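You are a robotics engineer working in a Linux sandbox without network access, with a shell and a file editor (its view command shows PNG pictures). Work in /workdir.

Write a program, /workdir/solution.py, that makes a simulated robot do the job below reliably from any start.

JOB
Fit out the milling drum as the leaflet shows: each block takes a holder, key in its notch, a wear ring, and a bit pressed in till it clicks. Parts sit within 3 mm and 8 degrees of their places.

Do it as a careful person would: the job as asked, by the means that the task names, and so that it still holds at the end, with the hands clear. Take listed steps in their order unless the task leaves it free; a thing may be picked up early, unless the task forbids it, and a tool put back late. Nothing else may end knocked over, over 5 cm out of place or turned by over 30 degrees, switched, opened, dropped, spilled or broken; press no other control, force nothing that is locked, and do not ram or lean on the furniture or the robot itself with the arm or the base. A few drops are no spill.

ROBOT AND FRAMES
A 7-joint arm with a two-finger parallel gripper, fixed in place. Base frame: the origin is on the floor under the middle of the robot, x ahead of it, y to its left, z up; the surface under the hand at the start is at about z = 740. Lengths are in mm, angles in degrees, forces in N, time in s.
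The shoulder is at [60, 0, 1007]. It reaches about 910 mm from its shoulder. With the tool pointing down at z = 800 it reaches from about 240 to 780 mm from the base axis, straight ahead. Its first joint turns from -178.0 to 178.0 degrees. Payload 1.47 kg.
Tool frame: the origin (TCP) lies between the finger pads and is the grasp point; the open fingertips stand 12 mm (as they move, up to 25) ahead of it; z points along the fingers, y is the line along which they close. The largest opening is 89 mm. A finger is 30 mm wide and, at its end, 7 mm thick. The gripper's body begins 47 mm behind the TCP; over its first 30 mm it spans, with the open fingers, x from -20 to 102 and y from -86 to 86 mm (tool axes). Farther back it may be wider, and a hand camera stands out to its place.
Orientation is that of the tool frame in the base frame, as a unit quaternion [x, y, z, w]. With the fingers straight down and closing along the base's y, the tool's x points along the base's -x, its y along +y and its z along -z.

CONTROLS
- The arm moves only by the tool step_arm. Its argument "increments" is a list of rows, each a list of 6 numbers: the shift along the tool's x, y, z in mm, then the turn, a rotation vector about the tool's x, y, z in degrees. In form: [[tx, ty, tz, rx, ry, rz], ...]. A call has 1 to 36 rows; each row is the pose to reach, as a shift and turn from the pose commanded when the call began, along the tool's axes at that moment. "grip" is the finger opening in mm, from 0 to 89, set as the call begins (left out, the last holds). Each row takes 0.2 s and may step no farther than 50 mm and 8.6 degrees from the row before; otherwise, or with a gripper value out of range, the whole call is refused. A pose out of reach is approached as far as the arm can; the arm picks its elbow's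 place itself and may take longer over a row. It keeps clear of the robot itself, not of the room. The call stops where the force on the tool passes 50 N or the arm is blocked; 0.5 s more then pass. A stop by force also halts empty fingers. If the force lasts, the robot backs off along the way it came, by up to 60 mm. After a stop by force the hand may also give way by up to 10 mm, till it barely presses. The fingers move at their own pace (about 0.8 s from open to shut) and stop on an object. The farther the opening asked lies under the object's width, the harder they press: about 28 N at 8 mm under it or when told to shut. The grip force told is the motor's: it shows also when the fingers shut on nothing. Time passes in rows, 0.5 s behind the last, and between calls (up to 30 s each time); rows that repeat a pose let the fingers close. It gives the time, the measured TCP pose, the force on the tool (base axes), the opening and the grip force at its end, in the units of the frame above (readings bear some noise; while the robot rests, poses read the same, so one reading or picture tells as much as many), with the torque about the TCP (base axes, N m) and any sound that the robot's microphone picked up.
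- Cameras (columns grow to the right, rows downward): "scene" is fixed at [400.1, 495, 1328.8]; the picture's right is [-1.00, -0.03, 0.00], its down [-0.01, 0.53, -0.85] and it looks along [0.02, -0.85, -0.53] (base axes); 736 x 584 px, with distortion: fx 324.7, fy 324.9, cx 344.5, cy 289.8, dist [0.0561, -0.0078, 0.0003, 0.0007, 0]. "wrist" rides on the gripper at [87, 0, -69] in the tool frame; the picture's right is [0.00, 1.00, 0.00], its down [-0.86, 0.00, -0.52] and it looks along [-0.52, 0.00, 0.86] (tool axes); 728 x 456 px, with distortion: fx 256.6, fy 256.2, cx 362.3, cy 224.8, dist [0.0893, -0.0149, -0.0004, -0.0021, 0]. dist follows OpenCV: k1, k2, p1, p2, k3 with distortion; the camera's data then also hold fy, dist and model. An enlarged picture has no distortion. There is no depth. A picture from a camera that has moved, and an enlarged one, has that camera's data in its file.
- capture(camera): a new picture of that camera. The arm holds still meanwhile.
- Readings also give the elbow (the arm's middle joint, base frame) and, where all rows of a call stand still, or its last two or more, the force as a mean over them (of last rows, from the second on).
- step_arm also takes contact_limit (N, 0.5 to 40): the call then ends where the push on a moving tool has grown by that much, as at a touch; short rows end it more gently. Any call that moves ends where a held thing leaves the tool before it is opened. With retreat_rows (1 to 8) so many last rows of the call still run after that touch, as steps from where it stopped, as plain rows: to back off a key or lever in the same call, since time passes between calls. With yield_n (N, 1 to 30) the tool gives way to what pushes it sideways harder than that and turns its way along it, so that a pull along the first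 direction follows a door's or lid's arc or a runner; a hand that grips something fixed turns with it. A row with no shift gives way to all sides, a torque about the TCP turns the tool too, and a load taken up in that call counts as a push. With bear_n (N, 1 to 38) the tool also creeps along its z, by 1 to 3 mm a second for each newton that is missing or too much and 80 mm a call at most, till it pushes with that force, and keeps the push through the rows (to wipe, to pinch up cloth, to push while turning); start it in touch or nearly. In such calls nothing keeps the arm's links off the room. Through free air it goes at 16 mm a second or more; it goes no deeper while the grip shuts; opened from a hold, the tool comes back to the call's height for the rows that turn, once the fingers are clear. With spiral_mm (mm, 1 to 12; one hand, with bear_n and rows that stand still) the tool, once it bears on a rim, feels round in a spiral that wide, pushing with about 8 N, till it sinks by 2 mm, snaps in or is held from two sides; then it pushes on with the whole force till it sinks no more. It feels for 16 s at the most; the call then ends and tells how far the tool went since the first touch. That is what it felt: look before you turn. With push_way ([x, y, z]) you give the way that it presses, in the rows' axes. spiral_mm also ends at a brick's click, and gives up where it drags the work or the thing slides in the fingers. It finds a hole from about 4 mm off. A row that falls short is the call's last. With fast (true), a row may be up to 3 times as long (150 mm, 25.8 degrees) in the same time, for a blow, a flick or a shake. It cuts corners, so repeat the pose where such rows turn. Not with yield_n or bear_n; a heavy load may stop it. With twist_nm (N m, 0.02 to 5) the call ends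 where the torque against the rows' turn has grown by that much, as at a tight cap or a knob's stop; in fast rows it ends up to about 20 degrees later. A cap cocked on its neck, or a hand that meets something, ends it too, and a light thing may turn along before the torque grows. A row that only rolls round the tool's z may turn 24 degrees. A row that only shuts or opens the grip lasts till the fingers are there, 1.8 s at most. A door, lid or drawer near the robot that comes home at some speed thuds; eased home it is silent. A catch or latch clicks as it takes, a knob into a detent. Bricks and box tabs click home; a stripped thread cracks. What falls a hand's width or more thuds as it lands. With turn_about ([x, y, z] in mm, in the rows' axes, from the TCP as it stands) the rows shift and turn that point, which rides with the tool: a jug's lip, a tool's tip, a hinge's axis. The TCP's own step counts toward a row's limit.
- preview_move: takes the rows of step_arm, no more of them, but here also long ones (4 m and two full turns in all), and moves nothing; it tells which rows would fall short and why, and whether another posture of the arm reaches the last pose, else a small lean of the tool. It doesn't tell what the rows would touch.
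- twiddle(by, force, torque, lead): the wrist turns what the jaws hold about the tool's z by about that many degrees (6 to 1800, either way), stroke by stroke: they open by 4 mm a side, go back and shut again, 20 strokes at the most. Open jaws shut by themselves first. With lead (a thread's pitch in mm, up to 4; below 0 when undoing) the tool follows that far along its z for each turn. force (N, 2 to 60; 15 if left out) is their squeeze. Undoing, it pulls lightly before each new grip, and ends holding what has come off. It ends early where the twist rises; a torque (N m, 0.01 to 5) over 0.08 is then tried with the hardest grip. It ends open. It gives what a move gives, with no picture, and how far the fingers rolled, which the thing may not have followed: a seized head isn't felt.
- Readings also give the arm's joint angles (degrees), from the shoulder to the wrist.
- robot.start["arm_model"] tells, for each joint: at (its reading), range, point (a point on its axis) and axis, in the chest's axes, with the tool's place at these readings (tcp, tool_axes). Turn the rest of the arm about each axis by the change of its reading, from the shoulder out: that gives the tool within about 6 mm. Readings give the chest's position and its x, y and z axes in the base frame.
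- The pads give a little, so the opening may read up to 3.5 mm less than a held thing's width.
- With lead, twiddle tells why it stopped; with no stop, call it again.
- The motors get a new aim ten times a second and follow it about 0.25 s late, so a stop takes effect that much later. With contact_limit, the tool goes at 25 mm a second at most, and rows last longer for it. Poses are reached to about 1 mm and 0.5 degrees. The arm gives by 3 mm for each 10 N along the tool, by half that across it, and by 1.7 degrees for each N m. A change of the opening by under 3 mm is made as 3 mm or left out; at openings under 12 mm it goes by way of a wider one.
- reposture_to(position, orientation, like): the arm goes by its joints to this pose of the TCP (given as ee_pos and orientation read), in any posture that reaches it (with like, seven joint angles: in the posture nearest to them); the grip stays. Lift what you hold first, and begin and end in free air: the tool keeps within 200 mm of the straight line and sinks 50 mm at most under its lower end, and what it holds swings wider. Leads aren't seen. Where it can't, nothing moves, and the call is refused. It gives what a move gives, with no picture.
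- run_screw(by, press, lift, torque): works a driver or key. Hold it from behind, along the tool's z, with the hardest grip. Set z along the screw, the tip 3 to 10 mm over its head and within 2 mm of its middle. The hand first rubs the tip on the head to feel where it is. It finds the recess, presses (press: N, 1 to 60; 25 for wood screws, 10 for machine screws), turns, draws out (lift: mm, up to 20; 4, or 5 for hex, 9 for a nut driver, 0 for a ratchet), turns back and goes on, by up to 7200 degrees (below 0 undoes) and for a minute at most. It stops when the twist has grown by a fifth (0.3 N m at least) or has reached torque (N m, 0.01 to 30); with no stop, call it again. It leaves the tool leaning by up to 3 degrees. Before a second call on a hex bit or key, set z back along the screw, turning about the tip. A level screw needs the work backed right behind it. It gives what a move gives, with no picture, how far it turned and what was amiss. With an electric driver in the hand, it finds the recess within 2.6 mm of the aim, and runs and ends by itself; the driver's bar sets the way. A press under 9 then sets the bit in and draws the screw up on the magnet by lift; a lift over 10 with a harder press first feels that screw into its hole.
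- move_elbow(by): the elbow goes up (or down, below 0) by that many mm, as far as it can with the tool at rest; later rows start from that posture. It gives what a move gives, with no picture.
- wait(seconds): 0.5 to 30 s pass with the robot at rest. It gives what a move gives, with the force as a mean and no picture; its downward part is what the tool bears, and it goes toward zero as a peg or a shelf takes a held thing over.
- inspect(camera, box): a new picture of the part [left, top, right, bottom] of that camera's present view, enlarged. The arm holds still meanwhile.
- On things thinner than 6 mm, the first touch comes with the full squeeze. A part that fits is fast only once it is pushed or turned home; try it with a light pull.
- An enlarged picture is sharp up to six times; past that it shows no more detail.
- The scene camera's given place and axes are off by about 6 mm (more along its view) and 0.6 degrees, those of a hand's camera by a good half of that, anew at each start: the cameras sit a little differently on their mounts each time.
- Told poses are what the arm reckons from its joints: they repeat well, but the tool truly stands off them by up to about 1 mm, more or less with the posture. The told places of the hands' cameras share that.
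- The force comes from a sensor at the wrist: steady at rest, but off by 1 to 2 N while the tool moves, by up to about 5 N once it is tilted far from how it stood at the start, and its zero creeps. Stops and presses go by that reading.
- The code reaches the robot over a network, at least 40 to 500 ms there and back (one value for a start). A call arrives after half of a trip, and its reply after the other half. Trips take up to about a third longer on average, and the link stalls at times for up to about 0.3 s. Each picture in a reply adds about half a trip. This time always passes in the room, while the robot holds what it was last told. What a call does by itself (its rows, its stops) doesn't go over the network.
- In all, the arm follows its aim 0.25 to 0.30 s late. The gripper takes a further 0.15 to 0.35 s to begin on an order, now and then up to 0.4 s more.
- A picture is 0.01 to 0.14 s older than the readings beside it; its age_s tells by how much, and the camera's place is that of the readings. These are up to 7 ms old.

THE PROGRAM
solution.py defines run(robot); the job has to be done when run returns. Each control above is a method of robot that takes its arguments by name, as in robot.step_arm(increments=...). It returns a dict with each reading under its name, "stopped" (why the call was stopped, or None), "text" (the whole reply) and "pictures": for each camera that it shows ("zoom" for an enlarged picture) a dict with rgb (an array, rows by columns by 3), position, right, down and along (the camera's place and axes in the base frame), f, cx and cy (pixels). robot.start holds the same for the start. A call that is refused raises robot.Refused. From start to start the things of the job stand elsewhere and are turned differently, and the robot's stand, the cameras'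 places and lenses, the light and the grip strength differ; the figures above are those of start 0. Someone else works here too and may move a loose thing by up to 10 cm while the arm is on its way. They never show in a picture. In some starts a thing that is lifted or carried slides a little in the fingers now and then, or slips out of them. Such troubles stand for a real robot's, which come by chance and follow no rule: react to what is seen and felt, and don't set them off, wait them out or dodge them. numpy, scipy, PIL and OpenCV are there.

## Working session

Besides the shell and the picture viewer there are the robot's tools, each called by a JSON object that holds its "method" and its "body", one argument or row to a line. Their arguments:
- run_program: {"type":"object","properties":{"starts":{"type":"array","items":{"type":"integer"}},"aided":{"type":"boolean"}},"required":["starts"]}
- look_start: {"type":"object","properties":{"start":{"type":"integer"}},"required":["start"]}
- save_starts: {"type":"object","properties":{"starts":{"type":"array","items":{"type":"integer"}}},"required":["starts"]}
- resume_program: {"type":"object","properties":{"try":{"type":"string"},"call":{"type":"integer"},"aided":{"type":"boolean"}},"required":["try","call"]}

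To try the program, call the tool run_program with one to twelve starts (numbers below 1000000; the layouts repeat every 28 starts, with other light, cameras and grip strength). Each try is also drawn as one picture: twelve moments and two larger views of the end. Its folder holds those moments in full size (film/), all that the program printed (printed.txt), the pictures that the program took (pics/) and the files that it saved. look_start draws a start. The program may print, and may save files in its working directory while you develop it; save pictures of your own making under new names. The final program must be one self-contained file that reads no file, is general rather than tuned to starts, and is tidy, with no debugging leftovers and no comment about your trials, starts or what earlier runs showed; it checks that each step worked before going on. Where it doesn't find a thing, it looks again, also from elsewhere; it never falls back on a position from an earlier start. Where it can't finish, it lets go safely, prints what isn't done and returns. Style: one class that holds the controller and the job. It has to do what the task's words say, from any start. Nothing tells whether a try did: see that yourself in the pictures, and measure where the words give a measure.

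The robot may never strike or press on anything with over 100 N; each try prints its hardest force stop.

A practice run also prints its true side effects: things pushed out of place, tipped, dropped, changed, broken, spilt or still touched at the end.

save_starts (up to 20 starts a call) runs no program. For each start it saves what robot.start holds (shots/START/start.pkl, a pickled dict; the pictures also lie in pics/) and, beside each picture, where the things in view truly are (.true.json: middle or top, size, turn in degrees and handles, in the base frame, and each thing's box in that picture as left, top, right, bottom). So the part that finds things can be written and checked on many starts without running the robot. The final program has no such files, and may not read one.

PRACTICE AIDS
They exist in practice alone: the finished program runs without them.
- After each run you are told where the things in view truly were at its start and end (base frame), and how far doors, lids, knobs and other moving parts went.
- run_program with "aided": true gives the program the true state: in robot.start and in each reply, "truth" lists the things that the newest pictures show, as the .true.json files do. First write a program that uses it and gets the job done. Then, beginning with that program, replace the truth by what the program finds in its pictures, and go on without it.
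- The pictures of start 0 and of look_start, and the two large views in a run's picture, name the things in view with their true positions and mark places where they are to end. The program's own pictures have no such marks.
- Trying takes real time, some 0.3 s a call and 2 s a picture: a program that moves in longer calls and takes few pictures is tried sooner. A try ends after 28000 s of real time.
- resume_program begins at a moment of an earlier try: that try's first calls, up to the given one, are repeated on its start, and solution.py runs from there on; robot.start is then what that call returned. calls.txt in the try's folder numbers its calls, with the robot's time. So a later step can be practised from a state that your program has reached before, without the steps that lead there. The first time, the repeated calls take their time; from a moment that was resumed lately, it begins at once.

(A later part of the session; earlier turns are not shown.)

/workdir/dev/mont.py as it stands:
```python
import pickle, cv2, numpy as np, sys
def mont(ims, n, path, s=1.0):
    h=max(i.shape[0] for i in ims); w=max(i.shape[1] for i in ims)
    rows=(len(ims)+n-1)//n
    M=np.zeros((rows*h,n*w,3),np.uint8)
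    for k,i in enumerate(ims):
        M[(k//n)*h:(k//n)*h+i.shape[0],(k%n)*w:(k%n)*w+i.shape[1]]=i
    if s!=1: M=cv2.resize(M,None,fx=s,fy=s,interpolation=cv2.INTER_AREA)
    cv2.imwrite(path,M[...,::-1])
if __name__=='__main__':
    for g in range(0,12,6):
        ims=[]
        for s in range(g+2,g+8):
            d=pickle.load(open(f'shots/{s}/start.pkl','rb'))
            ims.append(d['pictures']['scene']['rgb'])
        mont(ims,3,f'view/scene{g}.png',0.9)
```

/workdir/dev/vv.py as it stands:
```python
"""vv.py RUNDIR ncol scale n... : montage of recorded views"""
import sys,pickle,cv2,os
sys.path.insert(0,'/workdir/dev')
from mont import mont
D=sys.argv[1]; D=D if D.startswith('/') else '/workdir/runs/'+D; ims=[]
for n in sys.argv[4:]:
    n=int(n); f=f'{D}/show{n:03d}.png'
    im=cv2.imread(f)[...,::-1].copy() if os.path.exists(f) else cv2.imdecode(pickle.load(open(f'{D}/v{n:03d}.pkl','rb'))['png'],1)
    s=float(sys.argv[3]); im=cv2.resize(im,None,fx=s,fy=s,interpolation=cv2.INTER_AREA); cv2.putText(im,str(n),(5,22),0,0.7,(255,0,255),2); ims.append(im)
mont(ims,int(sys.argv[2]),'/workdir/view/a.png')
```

{"method": "resume_program", "body": {
  "try": "023_start6",
  "call": 746
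}}

```text
start 6: the program ran to its end; ended at 2682 s after 542 calls; force stops 0; side effects: none; picture: runs/024_start6/film.png
truly, at the start (base frame, mm): bit holder middle [53.0, 458.0, 781.0], turned -92.0 degrees; wear ring middle [646.0, 140.0, 745.0], turned 179.0 degrees; bit holder middle [166.0, 697.0, 781.0], turned -132.0 degrees; wear ring middle [406.0, 119.0, 745.0], turned 21.0 degrees; bit holder middle [89.0, 539.0, 781.0], turned 18.0 degrees; wear ring middle [547.0, 66.0, 745.0], turned 132.0 degrees; bit holder middle [-6.0, 787.0, 781.0], turned -27.0 degrees; wear ring middle [301.0, 289.0, 745.0], turned 31.0 degrees; cutter bit middle [585.0, 400.0, 759.0], turned 48.0 degrees; cutter bit middle [458.0, 268.0, 759.0], turned 34.0 degrees; cutter bit middle [642.0, 138.0, 763.0], turned -110.0 degrees; cutter bit middle [492.0, 455.0, 759.0], turned -38.0 degrees; holder block middle [46.0, 643.0, 758.0], turned -41.0 degrees
truly, at the end (base frame, mm): bit holder middle [357.0, 443.0, 865.0], turned -46.0 degrees; wear ring middle [580.0, 270.0, 785.0], turned -61.0 degrees; bit holder middle [275.0, 473.0, 874.0], turned -44.0 degrees; wear ring middle [397.0, 399.0, 813.0], turned 22.0 degrees; bit holder middle [439.0, 411.0, 853.0], turned -44.0 degrees; wear ring middle [263.0, 461.0, 911.0], turned -158.0 degrees; bit holder middle [193.0, 504.0, 879.0], turned -46.0 degrees; wear ring middle [348.0, 433.0, 904.0], turned 92.0 degrees; cutter bit middle [682.0, -151.0, 759.0], turned 97.0 degrees; cutter bit middle [431.0, 403.0, 902.0], turned 11.0 degrees; cutter bit middle [377.0, 374.0, 837.0], turned -108.0 degrees; cutter bit middle [175.0, 486.0, 921.0], turned -8.0 degrees; leaflet middle [445.0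, 748.0, 873.0], turned -46.0 degrees; bit block middle [583.0, 251.0, 760.0], turned -45.0 degrees
Setback: the bit isn't where it was.
Setback: the bit isn't where it was.
Setback: the bit isn't where it was.
Setback: the bit isn't where it was.
Setback: the bit isn't in its seat.
Setback: the bit isn't in its seat.
Setback: the bit isn't in its seat.
Setback: had to look for a bit.
Setback: had to look for a bit.
Setback: had to look for a bit.
Setback: had to look for a bit.
Setback: had to look for a bit.
Setback: had to look for a bit.
Setback: had to look for a bit.
Setback: had to look for a bit.
Setback: had to look for a bit.
Not done: the bit of block 2, the bit of block 3.
```

```bash
cd /workdir/dev; sed 's/  */ /g' ../runs/024_start6/log.txt | grep -v "\] try" | cut -c1-150 | head -70; cat /tmp/cover1.txt | head -40
```

```text
== state 749 bit 3 t=1518
[749 v177] plan shove bit at [453. 486. 760.] tilt 89 cost 8.9 pitch -113 [ 74. -31. -0.]
[753 v178] refit bit 0.78 [-0.5 -0.1 -0.2][ 0. -0.2 -0. ]
[754 v178] down [ 0. -0.2 0.1][0.1 0.3 0. ] None
[755 v178] shoved [ 78. -33. 0.] [-0.3, 0.4, 1.6] None
== state 756 bit 3 t=1569
[764 v180] refit bit 0.07 [-0.7 -0.5 -2.8][2.4 0.2 0. ]
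[764 v180] second thoughts 0.14 [ 7.2 54.7 56.9][102. 0.6 -22.5]
[764 v180] !!! the bit isn't where it was
[774 v184] found [0, 0, 0]
== state 774 bit 3 t=1598
[782 v186] refit bit 0.81 [-0.2 1.4 0.6][0.4 0.1 0. ]
== state 782 bit 3 t=1640
[782 v186] plan shove bit at [469. 483. 760.] tilt 90 cost 8.1 pitch 12 [ 53. -29. -0.]
[785 v187] refit bit 0.78 [-0. -0. 0.][0. 0.1 0. ]
[786 v187] down [0.4 0. 0.4][ 0.2 -0. 0.2] None
[787 v187] shoved [ 38. -21. 1.] [-0.6, 0.5, 1.4] stopped in row 17: the force on the tool changed by as much 
== state 788 bit 3 t=1686
[798 v189] refit bit 0.13 [ 1.2 -0.4 0.5][-2.7 -1.3 -0. ]
[798 v189] second thoughts 0.28 [ 4.8 54. 56.7][102.8 4.5 -27.7]
[798 v189] !!! the bit isn't where it was
[808 v193] found [0, 0, 0]
== state 808 bit 3 t=1719
[816 v195] refit bit 0.81 [-0.1 1.7 0.5][0.7 0.4 0. ]
== state 816 bit 3 t=1761
[816 v195] plan shove bit at [484. 468. 760.] tilt 89 cost 7.5 pitch 12 [ 34. -22. -0.]
[819 v196] refit bit 0.80 [-0. -0. 0.][0.1 0.1 0. ]
[820 v196] down [-0.1 -0.3 0.1][-0. -0.2 -0.1] None
[821 v196] shoved [ 38. -24. 1.] [-1.2, 1.7, 4.5] None
== state 822 bit 3 t=1805
[828 v198] refit bit 0.18 [ 0.5 4. -0.6][ 0.8 -1. -0. ]
[828 v198] second thoughts 0.27 [-11.4 -52.8 56.4][-91. 23.7 15.1]
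[828 v198] !!! the bit isn't where it was
[838 v202] found [0, 0, 0]
== state 838 bit 3 t=1833
[846 v204] refit bit 0.81 [0. 1.2 0.5][0.4 0. 0. ]
== state 846 bit 3 t=1876
[846 v204] plan shove bit at [492. 452. 760.] tilt 90 cost 8.2 pitch 12 [ 32. -24. -0.]
[849 v205] refit bit 0.78 [-0.2 0.2 0.1][0. 0. 0.]
[850 v205] down [0.8 0.4 0.3][ 0.1 -0.2 0.1] None
[851 v205] shoved [ 36. -27. 2.] [-1.6, 2.0, 5.0] None
== state 852 bit 3 t=1921
[860 v207] refit bit 0.18 [-1. 3.4 -1.8][ 4.8 0.1 -0. ]
[860 v207] second thoughts 0.27 [13.8 59.4 61. ][ 92. 19.4 -25.1]
[860 v207] !!! the bit isn't where it was
[870 v211] found [0, 0, 0]
== state 870 bit 3 t=1951
[878 v213] refit bit 0.81 [0.2 1.6 0.2][0.3 0.2 0. ]
== state 878 bit 3 t=1968
[878 v213] plan fit bit at [542. 459. 760.] tilt 89 cost 2.2 pitch 75 w38 goal [194. 506. 883.] 0.8
[883 v214] refit bit 0.80 [ 0.4 -0.3 -0.3][0.1 0. 0. ]
[884 v214] down [ 0.4 0.6 -0.4][-0.2 0.2 0.1] None
[885 v214] grip 37.70 38.00 [-0.4, -0.1, 1.9]
[886 v214] lift 37.70 [-0.3, 0.1, -1.5] None
[890 v215] in hand 0.85 [1.5 1. 0.1][ 0.2 -0.5 -0. ]
[890 v215] seat 0.13 [-0. 0. -0.][ 0. -0. -0.]
[892 v215] in [ 1.1 -1.2 23.9][-0.4 -0.4 0. ] [1.3, 0.3, -4.5]
[893 v215] push [ 0.3 -2.6 4.2][-2.1 0.4 0.6] 2.90 [-5.5, -7.6, 9.1] False
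[896 v216] refit bit 0.74 [0. 0. 0.6][ 0.3 -0.2 -0. ]
== state 896 bit 3 t=2014
[902] heard snap
[902 v216] press -1.56 ['snap'] [-4.2, -6.4, 10.1] [ 1.4 -1.5 1.6][-0.1 -0. 0.1]
== state 903 end None t=2030
[913 v218] check bit 3 0.77 [ 0.8 -0.2 -1.9] 0.48
[913 v218] check bit 2 0.25 [-1.6 0.5 -1.4] 0.34
[913 v218] !!! the bit isn't in its seat
[944 v232] found [0, 0, 0]
== state 944 bit 2 t=2089
[952 v234] check bit 3 0.77 [ 0.9 0.1 -1.7] 0.64
[952 v234] check ring 2 0.82 [0.8 0.5 0.1] 0.50
1_0 023_start2 ring [147.  34. 111.  26. 592.] fit:2 3
1_1 023_start2 bit [-106. -214.  -90.    1.  344.] fit:3 4
1_2 023_start2 ring [ 87. 249. 111.  20. 623.] fit:2 2
1_3 022_start27 bit [  95.  317. -147.    8.  666.] fit:2 3
1_4 023_start2 bit [196. 339. 170.  15. 764.] fit:3 3
1_5 022_start27 holder [-131.  -16.  -38.    1.  283.] shift:16 3
1_6 023_start31 ring [-87. 242. 106.  13. 559.] fit:1 2
1_7 022_start27 bit [151. 178.  46.  12. 624.] fit:3 2
1_8 023_start6 ring [186. 204.  70.   2. 767.] fit:3 1
1_9 023_start2 ring [ -31. -351.  111.   30.  473.] fit:2 2
1_10 023_start2 holder [  25. -258.   48.   18.  483.] shift:10 4
1_11 023_start2 bit [ -64.  242. -171.    4.  500.] shove:8 fit:2 42
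1_12 023_start6 bit [ 137. -281.   96.    4.  651.] shove:6 fit:2 46
1_13 023_start6 bit [-21. 427. 180.  13. 743.] shift:10 17
1_14 023_start31 ring [144. -51. 106.  24. 677.] fit:1 1
1_15 023_start2 bit [-33. 235.   9.   8. 519.] shift:9 19
1_16 023_start2 ring [ 78. 325. 111.  16. 662.] fit:2 2
1_17 023_start6 ring [-165.  417.   70.   20.  650.] fit:1 2
1_18 023_start31 bit [-129.    9.   52.    4.  416.] shift:9 23
1_19 022_start27 holder [166. 154. -56.  23. 625.] fit:4 1
1_20 022_start27 holder [-146. -126.   34.   13.  236.] shift:14 3
1_21 023_start6 holder [ -45. -331.   94.    5.  492.] shove:6 shift:11 64
1_22 023_start2 bit [ 97. 402. 126.  29. 727.] fit:2 2
1_23 023_start2 holder [179. 221.  46.  24. 689.] shift:11 4
1_24 023_start2 bit [-118.  114.   71.    1.  378.] shift:10 18
1_25 023_start6 ring [-126.  -52.   70.    6.  383.] fit:2 2
1_26 023_start6 ring [-144.  419.   70.   11.  664.] fit:1 2
1_27 023_start31 bit [ -85. -360.  171.   17.  517.] fit:3 5
1_28 023_start31 ring [-122.  102.  106.    1.  456.] fit:3 2
1_29 023_start31 holder [-177.  163.  158.   28.  440.] fit:7 1
1_30 023_start31 bit [ 200. -272.   37.   25.  752.] shift:7 18
1_31 023_start2 holder [ 148. -169.  130.   10.  583.] shift:9 4
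1_32 023_start2 bit [164. 158. 152.  24. 648.] fit:2 4
1_33 023_start6 holder [ 147. -290. -109.    4.  663.] shove:8 shift:6 55
1_34 023_start31 ring [ -36. -257.  106.    1.  520.] fit:1 2
1_35 023_start2 holder [  28. -264.  156.   14.  488.] fit:3 1
1_36 023_start2 ring [134. -15. 111.  13. 571.] fit:2 1
1_37 023_start2 ring [-75. 438. 111.  11. 644.] fit:2 1
1_38 022_start27 ring [-117.  289.  122.    2.  511.] fit:2 2
1_39 023_start6 bit [  -1. -447.   31.   20.  584.] fit:3 2
```

View /workdir/runs/024_start6/film.png

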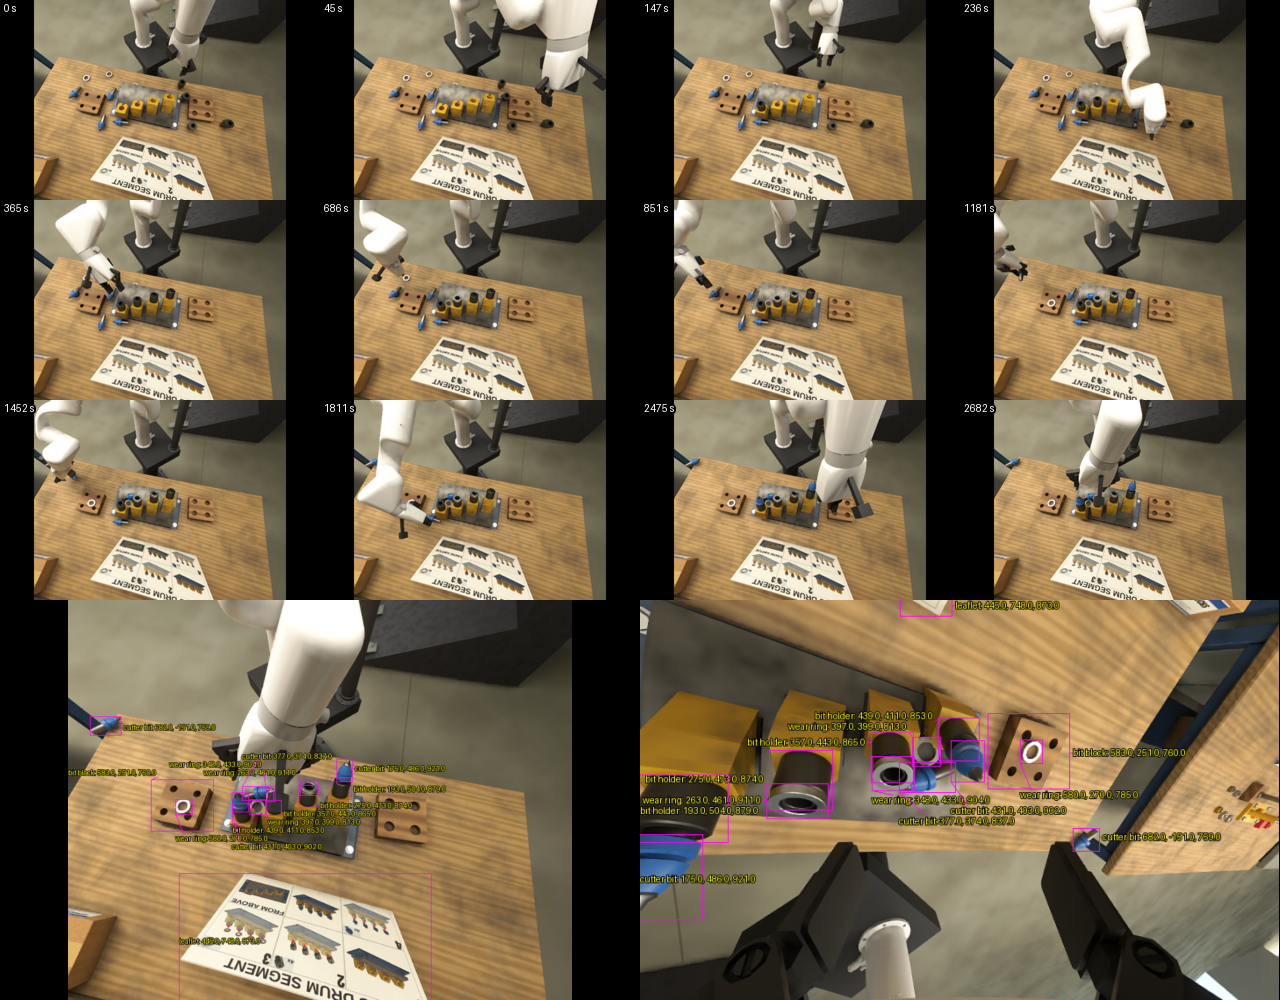

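```bash
cd /workdir/dev; grep -h "\] seat" ../runs/02[23]_*/log.txt | awk '{print $4}' | sort -n | awk '{a[NR]=$1} END{print NR; for(i=1;i<=10;i++) printf a[i]" "; print a[int(NR/2)]}'; python3 vv.py 024_start6 3 0.66 178 179 180 187 188 189 196 197 198
```

```text
126
0.50 0.53 0.54 0.55 0.56 0.56 0.57 0.58 0.60 0.60 0.73
```

View /workdir/view/a.png

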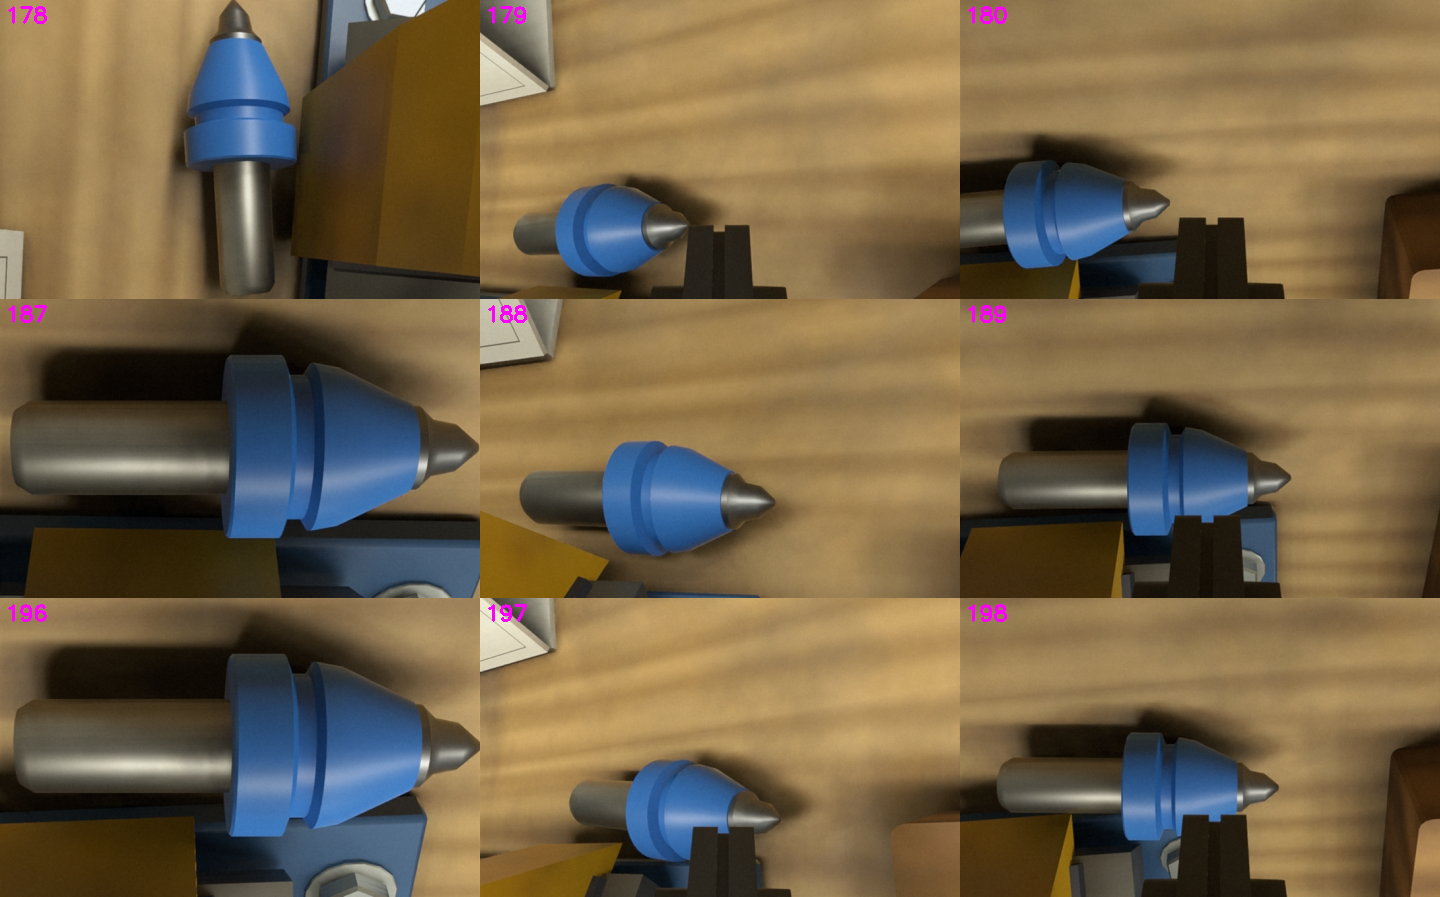

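```bash
cd /workdir/dev; sed 's/  */ /g' ../runs/024_start6/log.txt | tail -n +78 | cut -c1-120 | awk '!/try/ || c++<14' | head -48; python3 vv.py 024_start6 3 0.66 219 220 221 222 225 230
```

```text
[952 v234] check ring 2 0.82 [0.8 0.5 0.1] 0.50
[962 v236] check bit 1 0.25 [ 0.6 -0.9 4.3] 0.31
[962 v236] !!! the bit isn't in its seat
[973 v240] try bit 0.35 -6.96
[973 v240] try bit 0.35 -6.02
[973 v240] try bit 0.38 8.77
[994 v250] try bit 0.70 6.98
[994 v250] try bit 0.40 -6.75
[994 v250] try bit 0.71 -2.06
[994 v250] found [0, 0, 1]
== state 994 bit 1 t=2171
[1002 v252] check bit 3 0.76 [ 0.6 0. -1.7] 0.50
[1002 v252] check ring 2 0.82 [ 0.8 0.3 -0.2] 0.72
[1011 v254] check ring 1 0.79 [ 0.4 0.6 -0.4] 0.50
[1011 v254] check bit 0 0.26 [-0.3 0. 5.2] 0.12
[1011 v254] !!! the bit isn't in its seat
[1021 v258] try bit 0.34 1.74
[1021 v258] try bit 0.68 -2.06
[1042 v268] try bit 0.69 6.74
[1042 v268] try bit 0.41 -6.84
[1042 v268] try bit 0.39 -2.90
[1042 v268] found [0, 0, 2]
== state 1042 bit 0 t=2250
[1050 v270] check bit 3 0.76 [ 0.9 -0.1 -1.9] 0.51
[1050 v270] check ring 2 0.83 [ 1. 0.3 -0.4] 0.49
[1057 v272] check ring 1 0.79 [ 0.5 0.4 -0.4] 0.77
[1057 v272] check ring 0 0.75 [ 0.2 0.8 -11. ] 4.14
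[1066 v274] refit bit 0.81 [ 0.9 -1.3 -0.4][-0.2 0.2 -0. ]
== state 1066 bit 0 t=2302
[1066 v274] plan fit bit at [651. -31. 760.] tilt 89 cost 1.9 pitch 75 w38 goal [440. 413. 856.] 1.0
[1071 v275] refit bit 0.76 [-0.4 0.1 0.5][-0.1 -0.2 0. ]
[1072 v275] down [0.5 0.2 0.2][-0. -0.1 0.1] None
[1073 v275] grip 37.70 38.00 [-0.8, -0.1, 2.3]
[1074 v275] lift 37.70 [-0.8, 0.1, -1.2] None
[1078 v276] in hand 0.82 [1.3 0.8 0.9][ 0.2 -0.3 -0. ]
[1078 v276] seat 0.42 [ 0.1 -0.1 0.1][-0. 0. 0.]
[1080 v276] in [-1.6 0.2 24.7][-0. 0.7 -0.1] [-1.5, -1.0, -4.4]
[1081 v276] push [-0.4 0.2 6.6][1.2 0.1 0.4] 3.58 [-7.4, -5.4, 12.2] False
[1084 v277] refit bit 0.73 [-0.1 0.1 -0.7][-0. -0. 0.]
== state 1084 bit 0 t=2347
[1090] heard snap
[1090 v277] press -0.51 ['snap'] [-2.8, -2.0, 10.6] [0.3 0.1 0.5][-0.2 -1. -0.4]
== state 1091 bit 1 t=2364
[1112 v287] try bit 0.41 -6.70
[1112 v287] found [0, 0, 2]
[1112 v287] !!! had to look for a bit
== state 1112 bit 2 t=2389
[1132 v297] try bit 0.35 4.53
```

View /workdir/view/a.png

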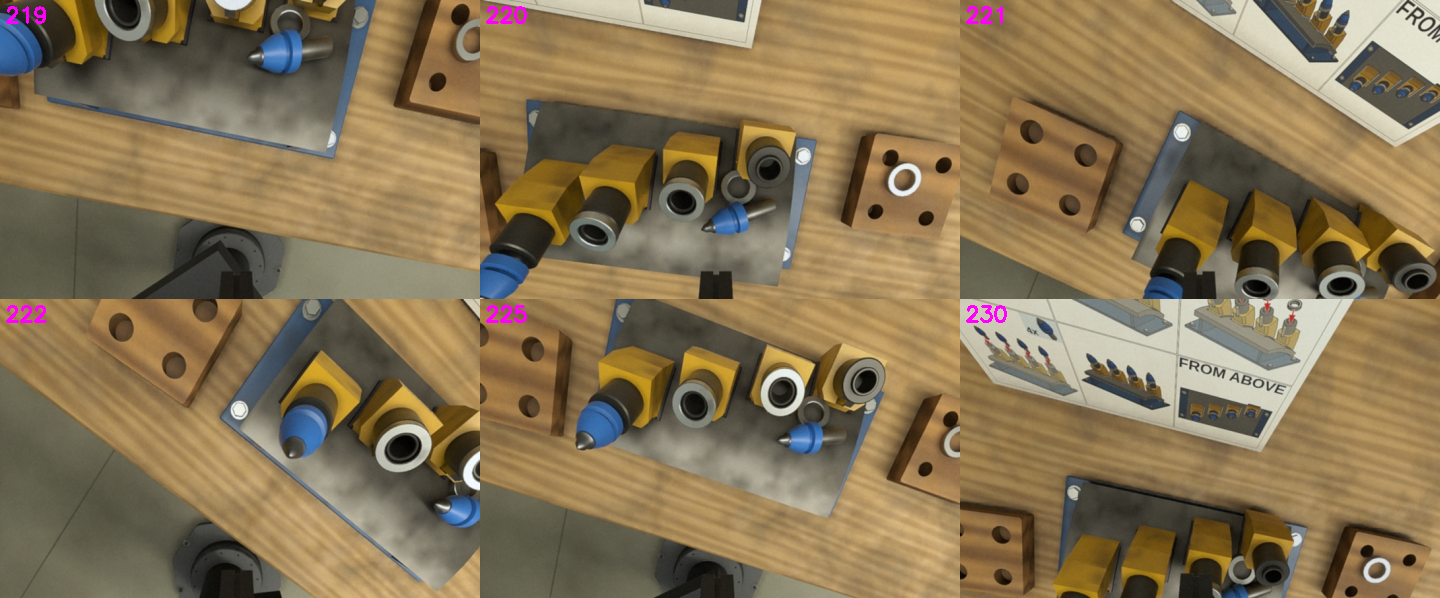

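```bash
cd /workdir; ls; ls dev; wc -l dev/p*_*.py; cat /tmp/cover1.txt | tail -5; grep -c . /tmp/cover1.txt; grep NONE /tmp/cover1.txt; ps aux | grep python | head
```

```text
dev
pics
runs
shots
solution.py
start0
view
__pycache__
build.sh
cache
core.py
cover.py
dbg.py
ed.py
fit0.py
fit15.py
fitdrum.py
fitparts.py
grid.py
lib.py
m.py
mk.py
mont.py
off.py
p1_base.py
p2_arm.py
p3_cam.py
p4_move.py
p5_find.py
p6_plan.py
p7_hand.py
p8_job.py
res.sh
s.py
t1.py
t10.py
t11.py
t12.py
t13.py
t14.py
t15.py
t16.py
t17.py
t18.py
t19.py
t2.py
t20.py
t21.py
t22.py
t3.py
t4.py
t5.py
t6.py
t7.py
t8.py
t9.py
top.py
tri.py
vv.py
x15.npy
x_drum.npy
   335 dev/p1_base.py
   141 dev/p2_arm.py
   180 dev/p3_cam.py
   234 dev/p4_move.py
   318 dev/p5_find.py
   280 dev/p6_plan.py
   330 dev/p7_hand.py
   159 dev/p8_job.py
  1977 total
1_145 023_start31 bit [ 178. -280.  -49.   25.  731.] shift:7 18
1_146 022_start27 ring [-119.  418.  122.   10.  624.] fit:2 2
1_147 022_start27 bit [ 147. -194.   33.    6.  529.] fit:2 3
1_148 023_start31 holder [136. 236. 173.  10. 746.] fit:6 0
1_149 022_start27 holder [198. 259. -21.  14. 708.] shift:13 4
150
1_104 023_start6 ring [122. -96.  70.   1. 622.] NONE 4
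agent     5580  0.0  0.0   4320  2644 ?        S    00:10   0:00 grep python
```

```bash
cd /workdir/dev; cat p1_base.py
```

```text
"""Fits out a milling drum: a holder, a wear ring and a cutter bit for each of its four blocks.

Lengths are in mm, angles in degrees, forces in N. Poses are 4 x 4 matrices in the base frame.
"""
from contextlib import suppress
from itertools import product
from types import SimpleNamespace

import cv2
import numpy as np
from scipy import ndimage
from scipy.optimize import least_squares
from scipy.spatial import ConvexHull
from scipy.spatial.transform import Rotation

X, Y, Z = np.eye(3)


# ---------------------------------------------------------------- geometry

def unit(v):
    v = np.asarray(v, float)
    return v / (np.linalg.norm(v, axis=-1, keepdims=True) + 1e-12)


def pose(place=(0, 0, 0), turn=(0, 0, 0)):
    """The pose with this place and this rotation vector; either may be a stack."""
    place, turn = np.broadcast_arrays(np.asarray(place, float), np.asarray(turn, float))
    out = np.zeros(place.shape[:-1] + (4, 4))
    rotation = Rotation.from_rotvec(np.radians(turn).reshape(-1, 3))
    out[..., :3, :3] = rotation.as_matrix().reshape(place.shape + (3,))
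    out[..., :3, 3] = place
    out[..., 3, 3] = 1
    return out


def spin(axis, angle):
    return pose(turn=np.multiply.outer(angle, axis))


def frame(place, z, x):
    """The pose at this place with this z axis, and its x axis as near as can be to x."""
    z = unit(z)
    y = unit(np.cross(z, x))
    out = pose(place)
    out[:3, :3] = np.c_[np.cross(y, z), y, z]
    return out


def inverse(T):
    return np.linalg.inv(T)


def apply(T, points):
    return np.asarray(points, float) @ np.swapaxes(T[..., :3, :3], -1, -2) + (
        T[..., None, :3, 3] if T.ndim > 2 else T[:3, 3])


def turn_of(T):
    return Rotation.from_matrix(T[..., :3, :3]).as_rotvec(degrees=True)


def angle(a, b):
    return np.degrees(np.arccos(np.clip((unit(a) * unit(b)).sum(-1), -1, 1)))


def heading(v):
    return np.degrees(np.arctan2(v[..., 1], v[..., 0]))


def level(bearing):
    """The horizontal unit vector with this heading."""
    a = np.radians(bearing)
    return np.stack([np.cos(a), np.sin(a), 0 * a], -1)


def wrap(a):
    return (a + 180) % 360 - 180


def soft(value, edge, width):
    """A smooth step from 0 to 1 as the value passes the edge."""
    return np.clip(0.5 + (value - edge) / (2 * width), 0, 1)


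def box(x, y, z):
    return np.array(list(product(x, y, z)), float)


def barrel(*profile):
    """The corners of a convex body of revolution with this (radius, height) profile."""
    return np.vstack([level(np.arange(0, 360, 22.5)) * r + Z * z for r, z in profile])


def solid(corners):
    """A convex body as its corners, its bounding planes and its bounding sphere."""
    planes = np.unique(ConvexHull(corners).equations.round(4), axis=0)
    middle = (corners.min(0) + corners.max(0)) / 2
    return SimpleNamespace(corners=corners, planes=planes, middle=middle,
                           radius=np.linalg.norm(corners - middle, axis=1).max())


def placed(T, solids):
    back = inverse(T)
    return [SimpleNamespace(corners=apply(T, s.corners), planes=s.planes @ back,
                            middle=apply(T, s.middle), radius=s.radius) for s in solids]


def gap(points, solids, most=30.0):
    """The distance of each point from the nearest solid (below 0 inside), up to `most`."""
    flat = points.reshape(-1, 3)
    out = np.full(len(flat), float(most))
    low, high = flat.min(0) - most, flat.max(0) + most
    for s in solids:
        a, b = s.corners.min(0), s.corners.max(0)
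        if (a > high).any() or (b < low).any():
            continue
        near = np.flatnonzero(((flat > a - most) & (flat < b + most)).all(1))
        depth = (s.planes[:, :3] @ flat[near].T + s.planes[:, 3:]).max(0)
        out[near] = np.minimum(out[near], depth)
    return out.reshape(points.shape[:-1])


def first_hit(origin, ways, solids, shrink=0.0):
    """How far rays from the origin along these unit vectors run till they meet a solid."""
    out = np.full(len(ways), np.inf)
    for s in solids:
        to = s.middle - origin
        near = np.flatnonzero(to @ to - (ways @ to) ** 2 < s.radius ** 2)
        if len(near):
            rate = s.planes[:, :3] @ ways[near].T
            rate[np.abs(rate) < 1e-9] = 1e-9
            run = -(s.planes[:, :3] @ origin + s.planes[:, 3] + shrink)[:, None] / rate
            enter = np.where(rate < 0, run, 0).max(0)
            leave = np.where(rate > 0, run, np.inf).min(0)
            out[near] = np.minimum(out[near], np.where(enter < leave, enter, np.inf))
    return out


def skin(corners, pitch):
    """Points on the faces of a six-faced body whose corners are in the order of box()."""
    c = corners.reshape(2, 2, 2, 3)
    steps = [np.linspace(0, 1, int(np.linalg.norm(np.diff(c, axis=k), axis=-1).max() / pitch) + 2)
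             for k in range(3)]
    t = np.array(list(product(*steps)))
    t = t[((t == 0) | (t == 1)).any(1)]
    w = np.stack([1 - t, t], -1)
    return np.einsum('ni,nj,nk,ijkd->nd', w[:, 0], w[:, 1], w[:, 2], c)


def line(a, b, count):
    """Edge points: rows of a place and a tangent."""
    a, b = np.asarray(a, float), np.asarray(b, float)
    t = np.linspace(0.1, 0.9, count)[:, None]
    return np.hstack([a + t * (b - a), np.tile(unit(b - a), (count, 1))])


def circle(radius, centre, count, start=0, end=360):
    a = start + (np.arange(count) + 0.5) / count * (end - start)
    return np.hstack([level(a) * radius + centre, level(a + 90)])


def moved(T, edges):
    return np.hstack([apply(T, edges[:, :3]), edges[:, 3:] @ T[:3, :3].T])


# ---------------------------------------------------------------- the things of the job

BENCH_HEIGHT = 740.0

# The drum's frame lies on the bench under its middle, with x away from the side that the blocks
# lean to. A block's frame lies in the mouth of its bore, with z out of it and x to the notch.
BLOCKS = [pose(place) @ spin(Z, 180) @ spin(Y, lean) for place, lean in (
    ((63.9, -120, 108.1), 16), ((29.9, -40, 121.1), 22),
    ((-5.3, 40, 130.6), 28), ((-41.3, 120, 136.3), 34))]
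BLOCK_FACE = np.vstack(
    [line((-29, -28, 0), (-29, 28, 0), 10), circle(14.1, 0, 24, 30, 330)]
    + [line((a, s * b, 0), (c, s * d, 0), count) for s in (1, -1) for a, b, c, d, count in (
        (-29, 28, 19, 28, 8), (19, 28, 29, 20, 3), (29, 20, 29, 5.6, 3), (14, 5.6, 29, 5.6, 4))])
DRUM = [solid(corners) for corners in (
    [box((-98.5, 98.5), (-207, 207), (0, 10))]
    + [barrel((11, 10), (9, 19)) + (x, y, 0) for x in (-74, 74) for y in (-190, 190)]
    + [apply(pose((-78, 0, -216.5)) @ spin(Y, a), box((-26, 26), (-170, 170), (286, 300)))
       for a in (1, 11, 21, 31)]
    + [np.array([(x, y + t, z) for t in (-5, 5) for x, z in ((-85, 10), (85, 10), (85, 25),
                                                             (0, 60), (-85, 70))], float)
       for y in (-140, 140)]
    + [apply(T, [(x, y, z) for y in (-28, 28)
                 for x, z in ((29, 0), (-29, 0), (-30.5, -33), (-17.5, -100), (29, -90))])
       for T in BLOCKS])]

# The bench top reaches this far in the drum's frame; its back strip holds stores.
BENCH_X, BENCH_Y = (-220, 365), (-640, 640)
STORES = [solid(box((365, 800), (-900, 900), (0, 240))), solid(box((500, 800), (-900, 900), (0, 900)))]

# A part's frame lies in its underside with z along its axis; a holder's key is on its x side.
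KEY = np.array([(x, y, z) for y in (-5, 5)
                for x, z in ((12, 23), (27, 23), (27, 60.4), (21.4, 67), (12, 67))], float)
KEY_EDGES = np.vstack(
    [line((a, y, b), (c, y, d), count) for y in (-5, 5) for a, b, c, d, count in (
        (27, 25, 27, 60.4, 8), (27, 60.4, 21.5, 67, 3), (21.5, 36, 21.5, 67, 6), (15, 24, 27, 24, 3))]
    + [line((x, -5, z), (x, 5, z), 3) for x, z in ((27, 60.4), (21.9, 67), (27, 23))])
PROFILES = {
    'holder': [((11.7, 0), (13.7, 2), (13.7, 35)), ((22, 35), (22, 75.5), (20.5, 77)),
               ((13.4, 77), (13.4, 82), (12.4, 83))],
    'ring': [((22, 0), (22, 10))],
    'bit': [((8, 0), (9.7, 2), (9.7, 44)), ((19, 44), (19, 55.5)), ((15, 55.5), (15, 62)),
            ((17.2, 62), (9, 83)), ((8.5, 83), (5, 92), (0.3, 97))]}
RIMS = {
    'holder': ((11.7, 0), (13.7, 2), (22, 35), (22, 75.5), (20.5, 77), (13.4, 82), (10.4, 83)),
    'ring': ((21.8, 10), (14.2, 10)),
    'bit': ((8, 0), (19, 44), (19, 55.5), (17.2, 62), (9, 83))}
MIDDLE = {'holder': 50.0, 'ring': 5.0, 'bit': 55.0}
PARTS = tuple(PROFILES)

# How high a fitted part's underside lies over its block's face, and how far it has to go from
# where it begins to enter. A bit's retainer bites over the last stretch, and holds it there.
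SEAT = {'holder': -35.0, 'ring': 42.0, 'bit': 8.0}
TRAVEL = {'holder': 35.0, 'ring': 6.0, 'bit': 40.0}
RETAINED = 20.0

# The wooden stands: half width, height and the radius of their four holes.
STANDS = {'holder stand': (70, 36, 15), 'bit stand': (65, 40, 11.2)}
LEAFLET_TOP = np.array([112.0, 0, 265])

SHAPES = {kind: [solid(barrel(*piece)) for piece in pieces] for kind, pieces in PROFILES.items()}
SURFACE = {kind: np.vstack([s.corners for s in solids]) for kind, solids in SHAPES.items()}
SHAPES['key'] = [solid(KEY)]
SHAPES['leaflet'] = [solid(np.array([p + Y * y for y in (-210, 210)
                                     for p in (0 * X, LEAFLET_TOP, 193 * X)]))]
SHAPES.update({kind: [solid(box((-half, half), (-half, half), (0, height)))]
               for kind, (half, height, _) in STANDS.items()})
EDGES = {kind: np.vstack([circle(r, Z * z, int(r) + 8) for r, z in rims])
         for kind, rims in RIMS.items()}
EDGES['leaflet'] = np.vstack([line(-210 * Y, 210 * Y, 40)] + [
    line(Y * y, Y * y + 0.5 * LEAFLET_TOP, 14) for y in (-210, 210)])
EDGES.update({kind: np.vstack([moved(spin(Z, a), np.vstack([
    line((half, -half, height), (half, half, height), 8), circle(hole, (37, 37, height), 14)]))
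    for a in (0, 90, 180, 270)]) for kind, (half, height, hole) in STANDS.items()})

# First guesses for the joints, each with the elbow's swivel; all but the first serve near the base.
POSTURES = ((0, (0, 0, 0, 110, 0, 65, 0)), (90, (80, 20, -70, 160, 35, 40, 0)),
            (-90, (-80, 20, 70, 160, -35, 40, 0)))
WRIST_CAMERA = frame((87, 0, -69.6), (-0.517, 0, 0.856), Y)
NO_PLAN = SimpleNamespace(cost=np.inf, thing=None, act=None)
FAINT = 0.3     # if a picture bears out a smaller share of a model's edges, the thing isn't there
SURE = 0.42     # from this share on, a fit is believed
GOOD = 0.56     # from this share on, no other pose is tried
IN_VIEW = 9     # so many of the hand's pieces can show in the wrist camera


def fingertip(opening):
    """How far the fingertips stand ahead of the TCP at this opening."""
    return np.sqrt(51.7 ** 2 - (opening / 2 - 10) ** 2) - 26.5


def hand_pieces(opening):
    """The hand in the tool frame, as six-faced bodies, each with the pitch to sample it at."""
    y, z = opening / 2, fingertip(opening)
    corner = z - 60 - 20 * (opening / 89) ** 0.7
    link = np.array([(x, *p) for x in (-7, 7) for p in (
        (y + 12, z - 55), (y + 18, z - 42), (y + 38, corner - 14), (y + 51, corner + 3))])
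    finger = [(box((-15.5, 15.5), (y, y + 7.5), (z - 40, z)), 4),
              (box((-8.5, 8.5), (y + 7.5, y + 14), (z - 40, z - 8)), 6),
              (box((-14, 14), (y + 2, y + 19), (z - 56, z - 38)), 8), (link, 8)]
    body = box((-25, 25), (-52, 52), (-155, -47))
    body[::2, 0] *= 1.5
    stalk = box((35, 88), (-6, 6), (-128, -112))
    stalk[4:, 2] += 32
    return finger + [(c * (1, -1, 1), pitch) for c, pitch in finger] + [
        (body, 14), (stalk, 14), (box((76, 108), (-15, 15), (-99, -65)), 12),
        (box((-55, -30), (-18, 18), (-121, -80)), 12),
        (box((-42, 42), (-55, 55), (-280, -155)), 25)]


def grips(kind, first_roll=0.0):
    """The ways to hold a part: the tool's poses in the part's frame, their widths and their costs.

    They come as arrays by style and by roll about the part's axis. A style is a pitch about the
    closing line and a place on the pads; with a pitch above 0 the camera faces the part's foot.
    """
    styles = []
    for pitch in [-8, 8, *range(-60, 61, 15)] if kind == 'ring' else range(-165, 181, 15):
        sine, cosine = abs(np.sin(np.radians(pitch))), np.cos(np.radians(pitch))
        if kind == 'ring':
            # The pads' lowest corners stay just off the bench, so far to one side of the ring's axis.
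            asides = {0: (15.5, 7.5, 23.5), 8: (10, 20), 15: (5.5, 13)}.get(
                abs(pitch), [(45 - abs(pitch)) / 5.5])
            places = [(5, np.copysign(1, pitch) * (15.5 - 3.5 * sine - aside * cosine),
                       3.5 * cosine - aside * sine, abs(pitch) / 15 + 0.5 * (k > 0))
                      for k, aside in enumerate(asides)]
        elif kind == 'holder':
            places = [(57.5, 0, 12, 0), (57.5, 6, 8, 0.5), (57.5, -6, 8, 0.5), (66, 0, 7, 0.8),
                      (55, 0, 4, 1.5)]
        else:
            places = [(50, 0, 13, 0), (50, 0, 8, 0.2), (50, 0, 4, 0.7)] + [
                (50, sign * side, 8, 0.2) for sign in (1, -1) for side in (5, 9.5)]
            if 45 <= abs(pitch) <= 135:
                places += [(24, 0, 7, 2.0), (12, 0, 7, 2.5)]
        styles += [(pitch, *place) for place in places]
    pitch, height, side, reach, cost = np.array(styles).T[..., None]
    rolls = first_roll + np.arange(0, 360, 15)
    centred = pose(height[..., None] * Z) @ spin(Z, rolls) @ spin(Y, 180 - pitch)
    widths = np.where(height < 44, 19.4, 38.0) if kind == 'bit' else np.full(height.shape, 44.0)
    bulge, across = np.zeros(centred.shape[:2]), level(rolls)[:, 1]
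    if kind == 'holder':
        # The key may lie under a pad; unless it lies flat on it, the holder is apt to roll.
        x, y, z = np.moveaxis(apply(inverse(centred), KEY_EDGES[:, :3]), -1, 0)
        under = (np.abs(x + side[..., None]) < 16) & (z < reach[..., None] + 0.5)
        bulge = np.maximum(0, (np.abs(y) * under).max(-1) - 22)
        cost = cost + np.minimum(bulge, 1) * np.where(np.abs(across) > 0.99, 1, 4)
    shift = np.stack(np.broadcast_arrays(-side, -np.sign(across) * bulge / 2,
                                         reach - fingertip(widths + bulge)), -1)
    return centred @ pose(shift), widths + bulge, cost + np.abs(pitch) / 90 + 0 * bulge


def overhang(kind, grip):
    """How far short of its seat a part is when the pads of this grip come down on the ring."""
    if kind != 'bit':
        return np.zeros(grip.shape[:-2])
    pad = apply(grip, skin(box((-15.5, 15.5), (0, 0.1), fingertip(38) - np.array([40, 0])), 2))
    over_ring = np.hypot(pad[..., 0], pad[..., 1]) < 13
    return np.maximum(0, 44.5 - np.where(over_ring, pad[..., 2], np.inf).min(-1))


def ways_out(tools):
    """Two ways along which the fingers slide off a part: the most upward one, and straight back."""
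    closing = tools[..., :3, 1]
    return np.array([unit(Z - closing * closing[..., 2:]), -tools[..., :3, 2]])


def cheapest(plans):
    """The plan to prefer: a cheap one, that fits the part at once, of a part already looked at."""
    return min((plan for plan in plans if plan.cost < np.inf), default=NO_PLAN,
               key=lambda plan: plan.cost + 2 * (plan.act == 'shift') - 2 * plan.thing.examined)
```

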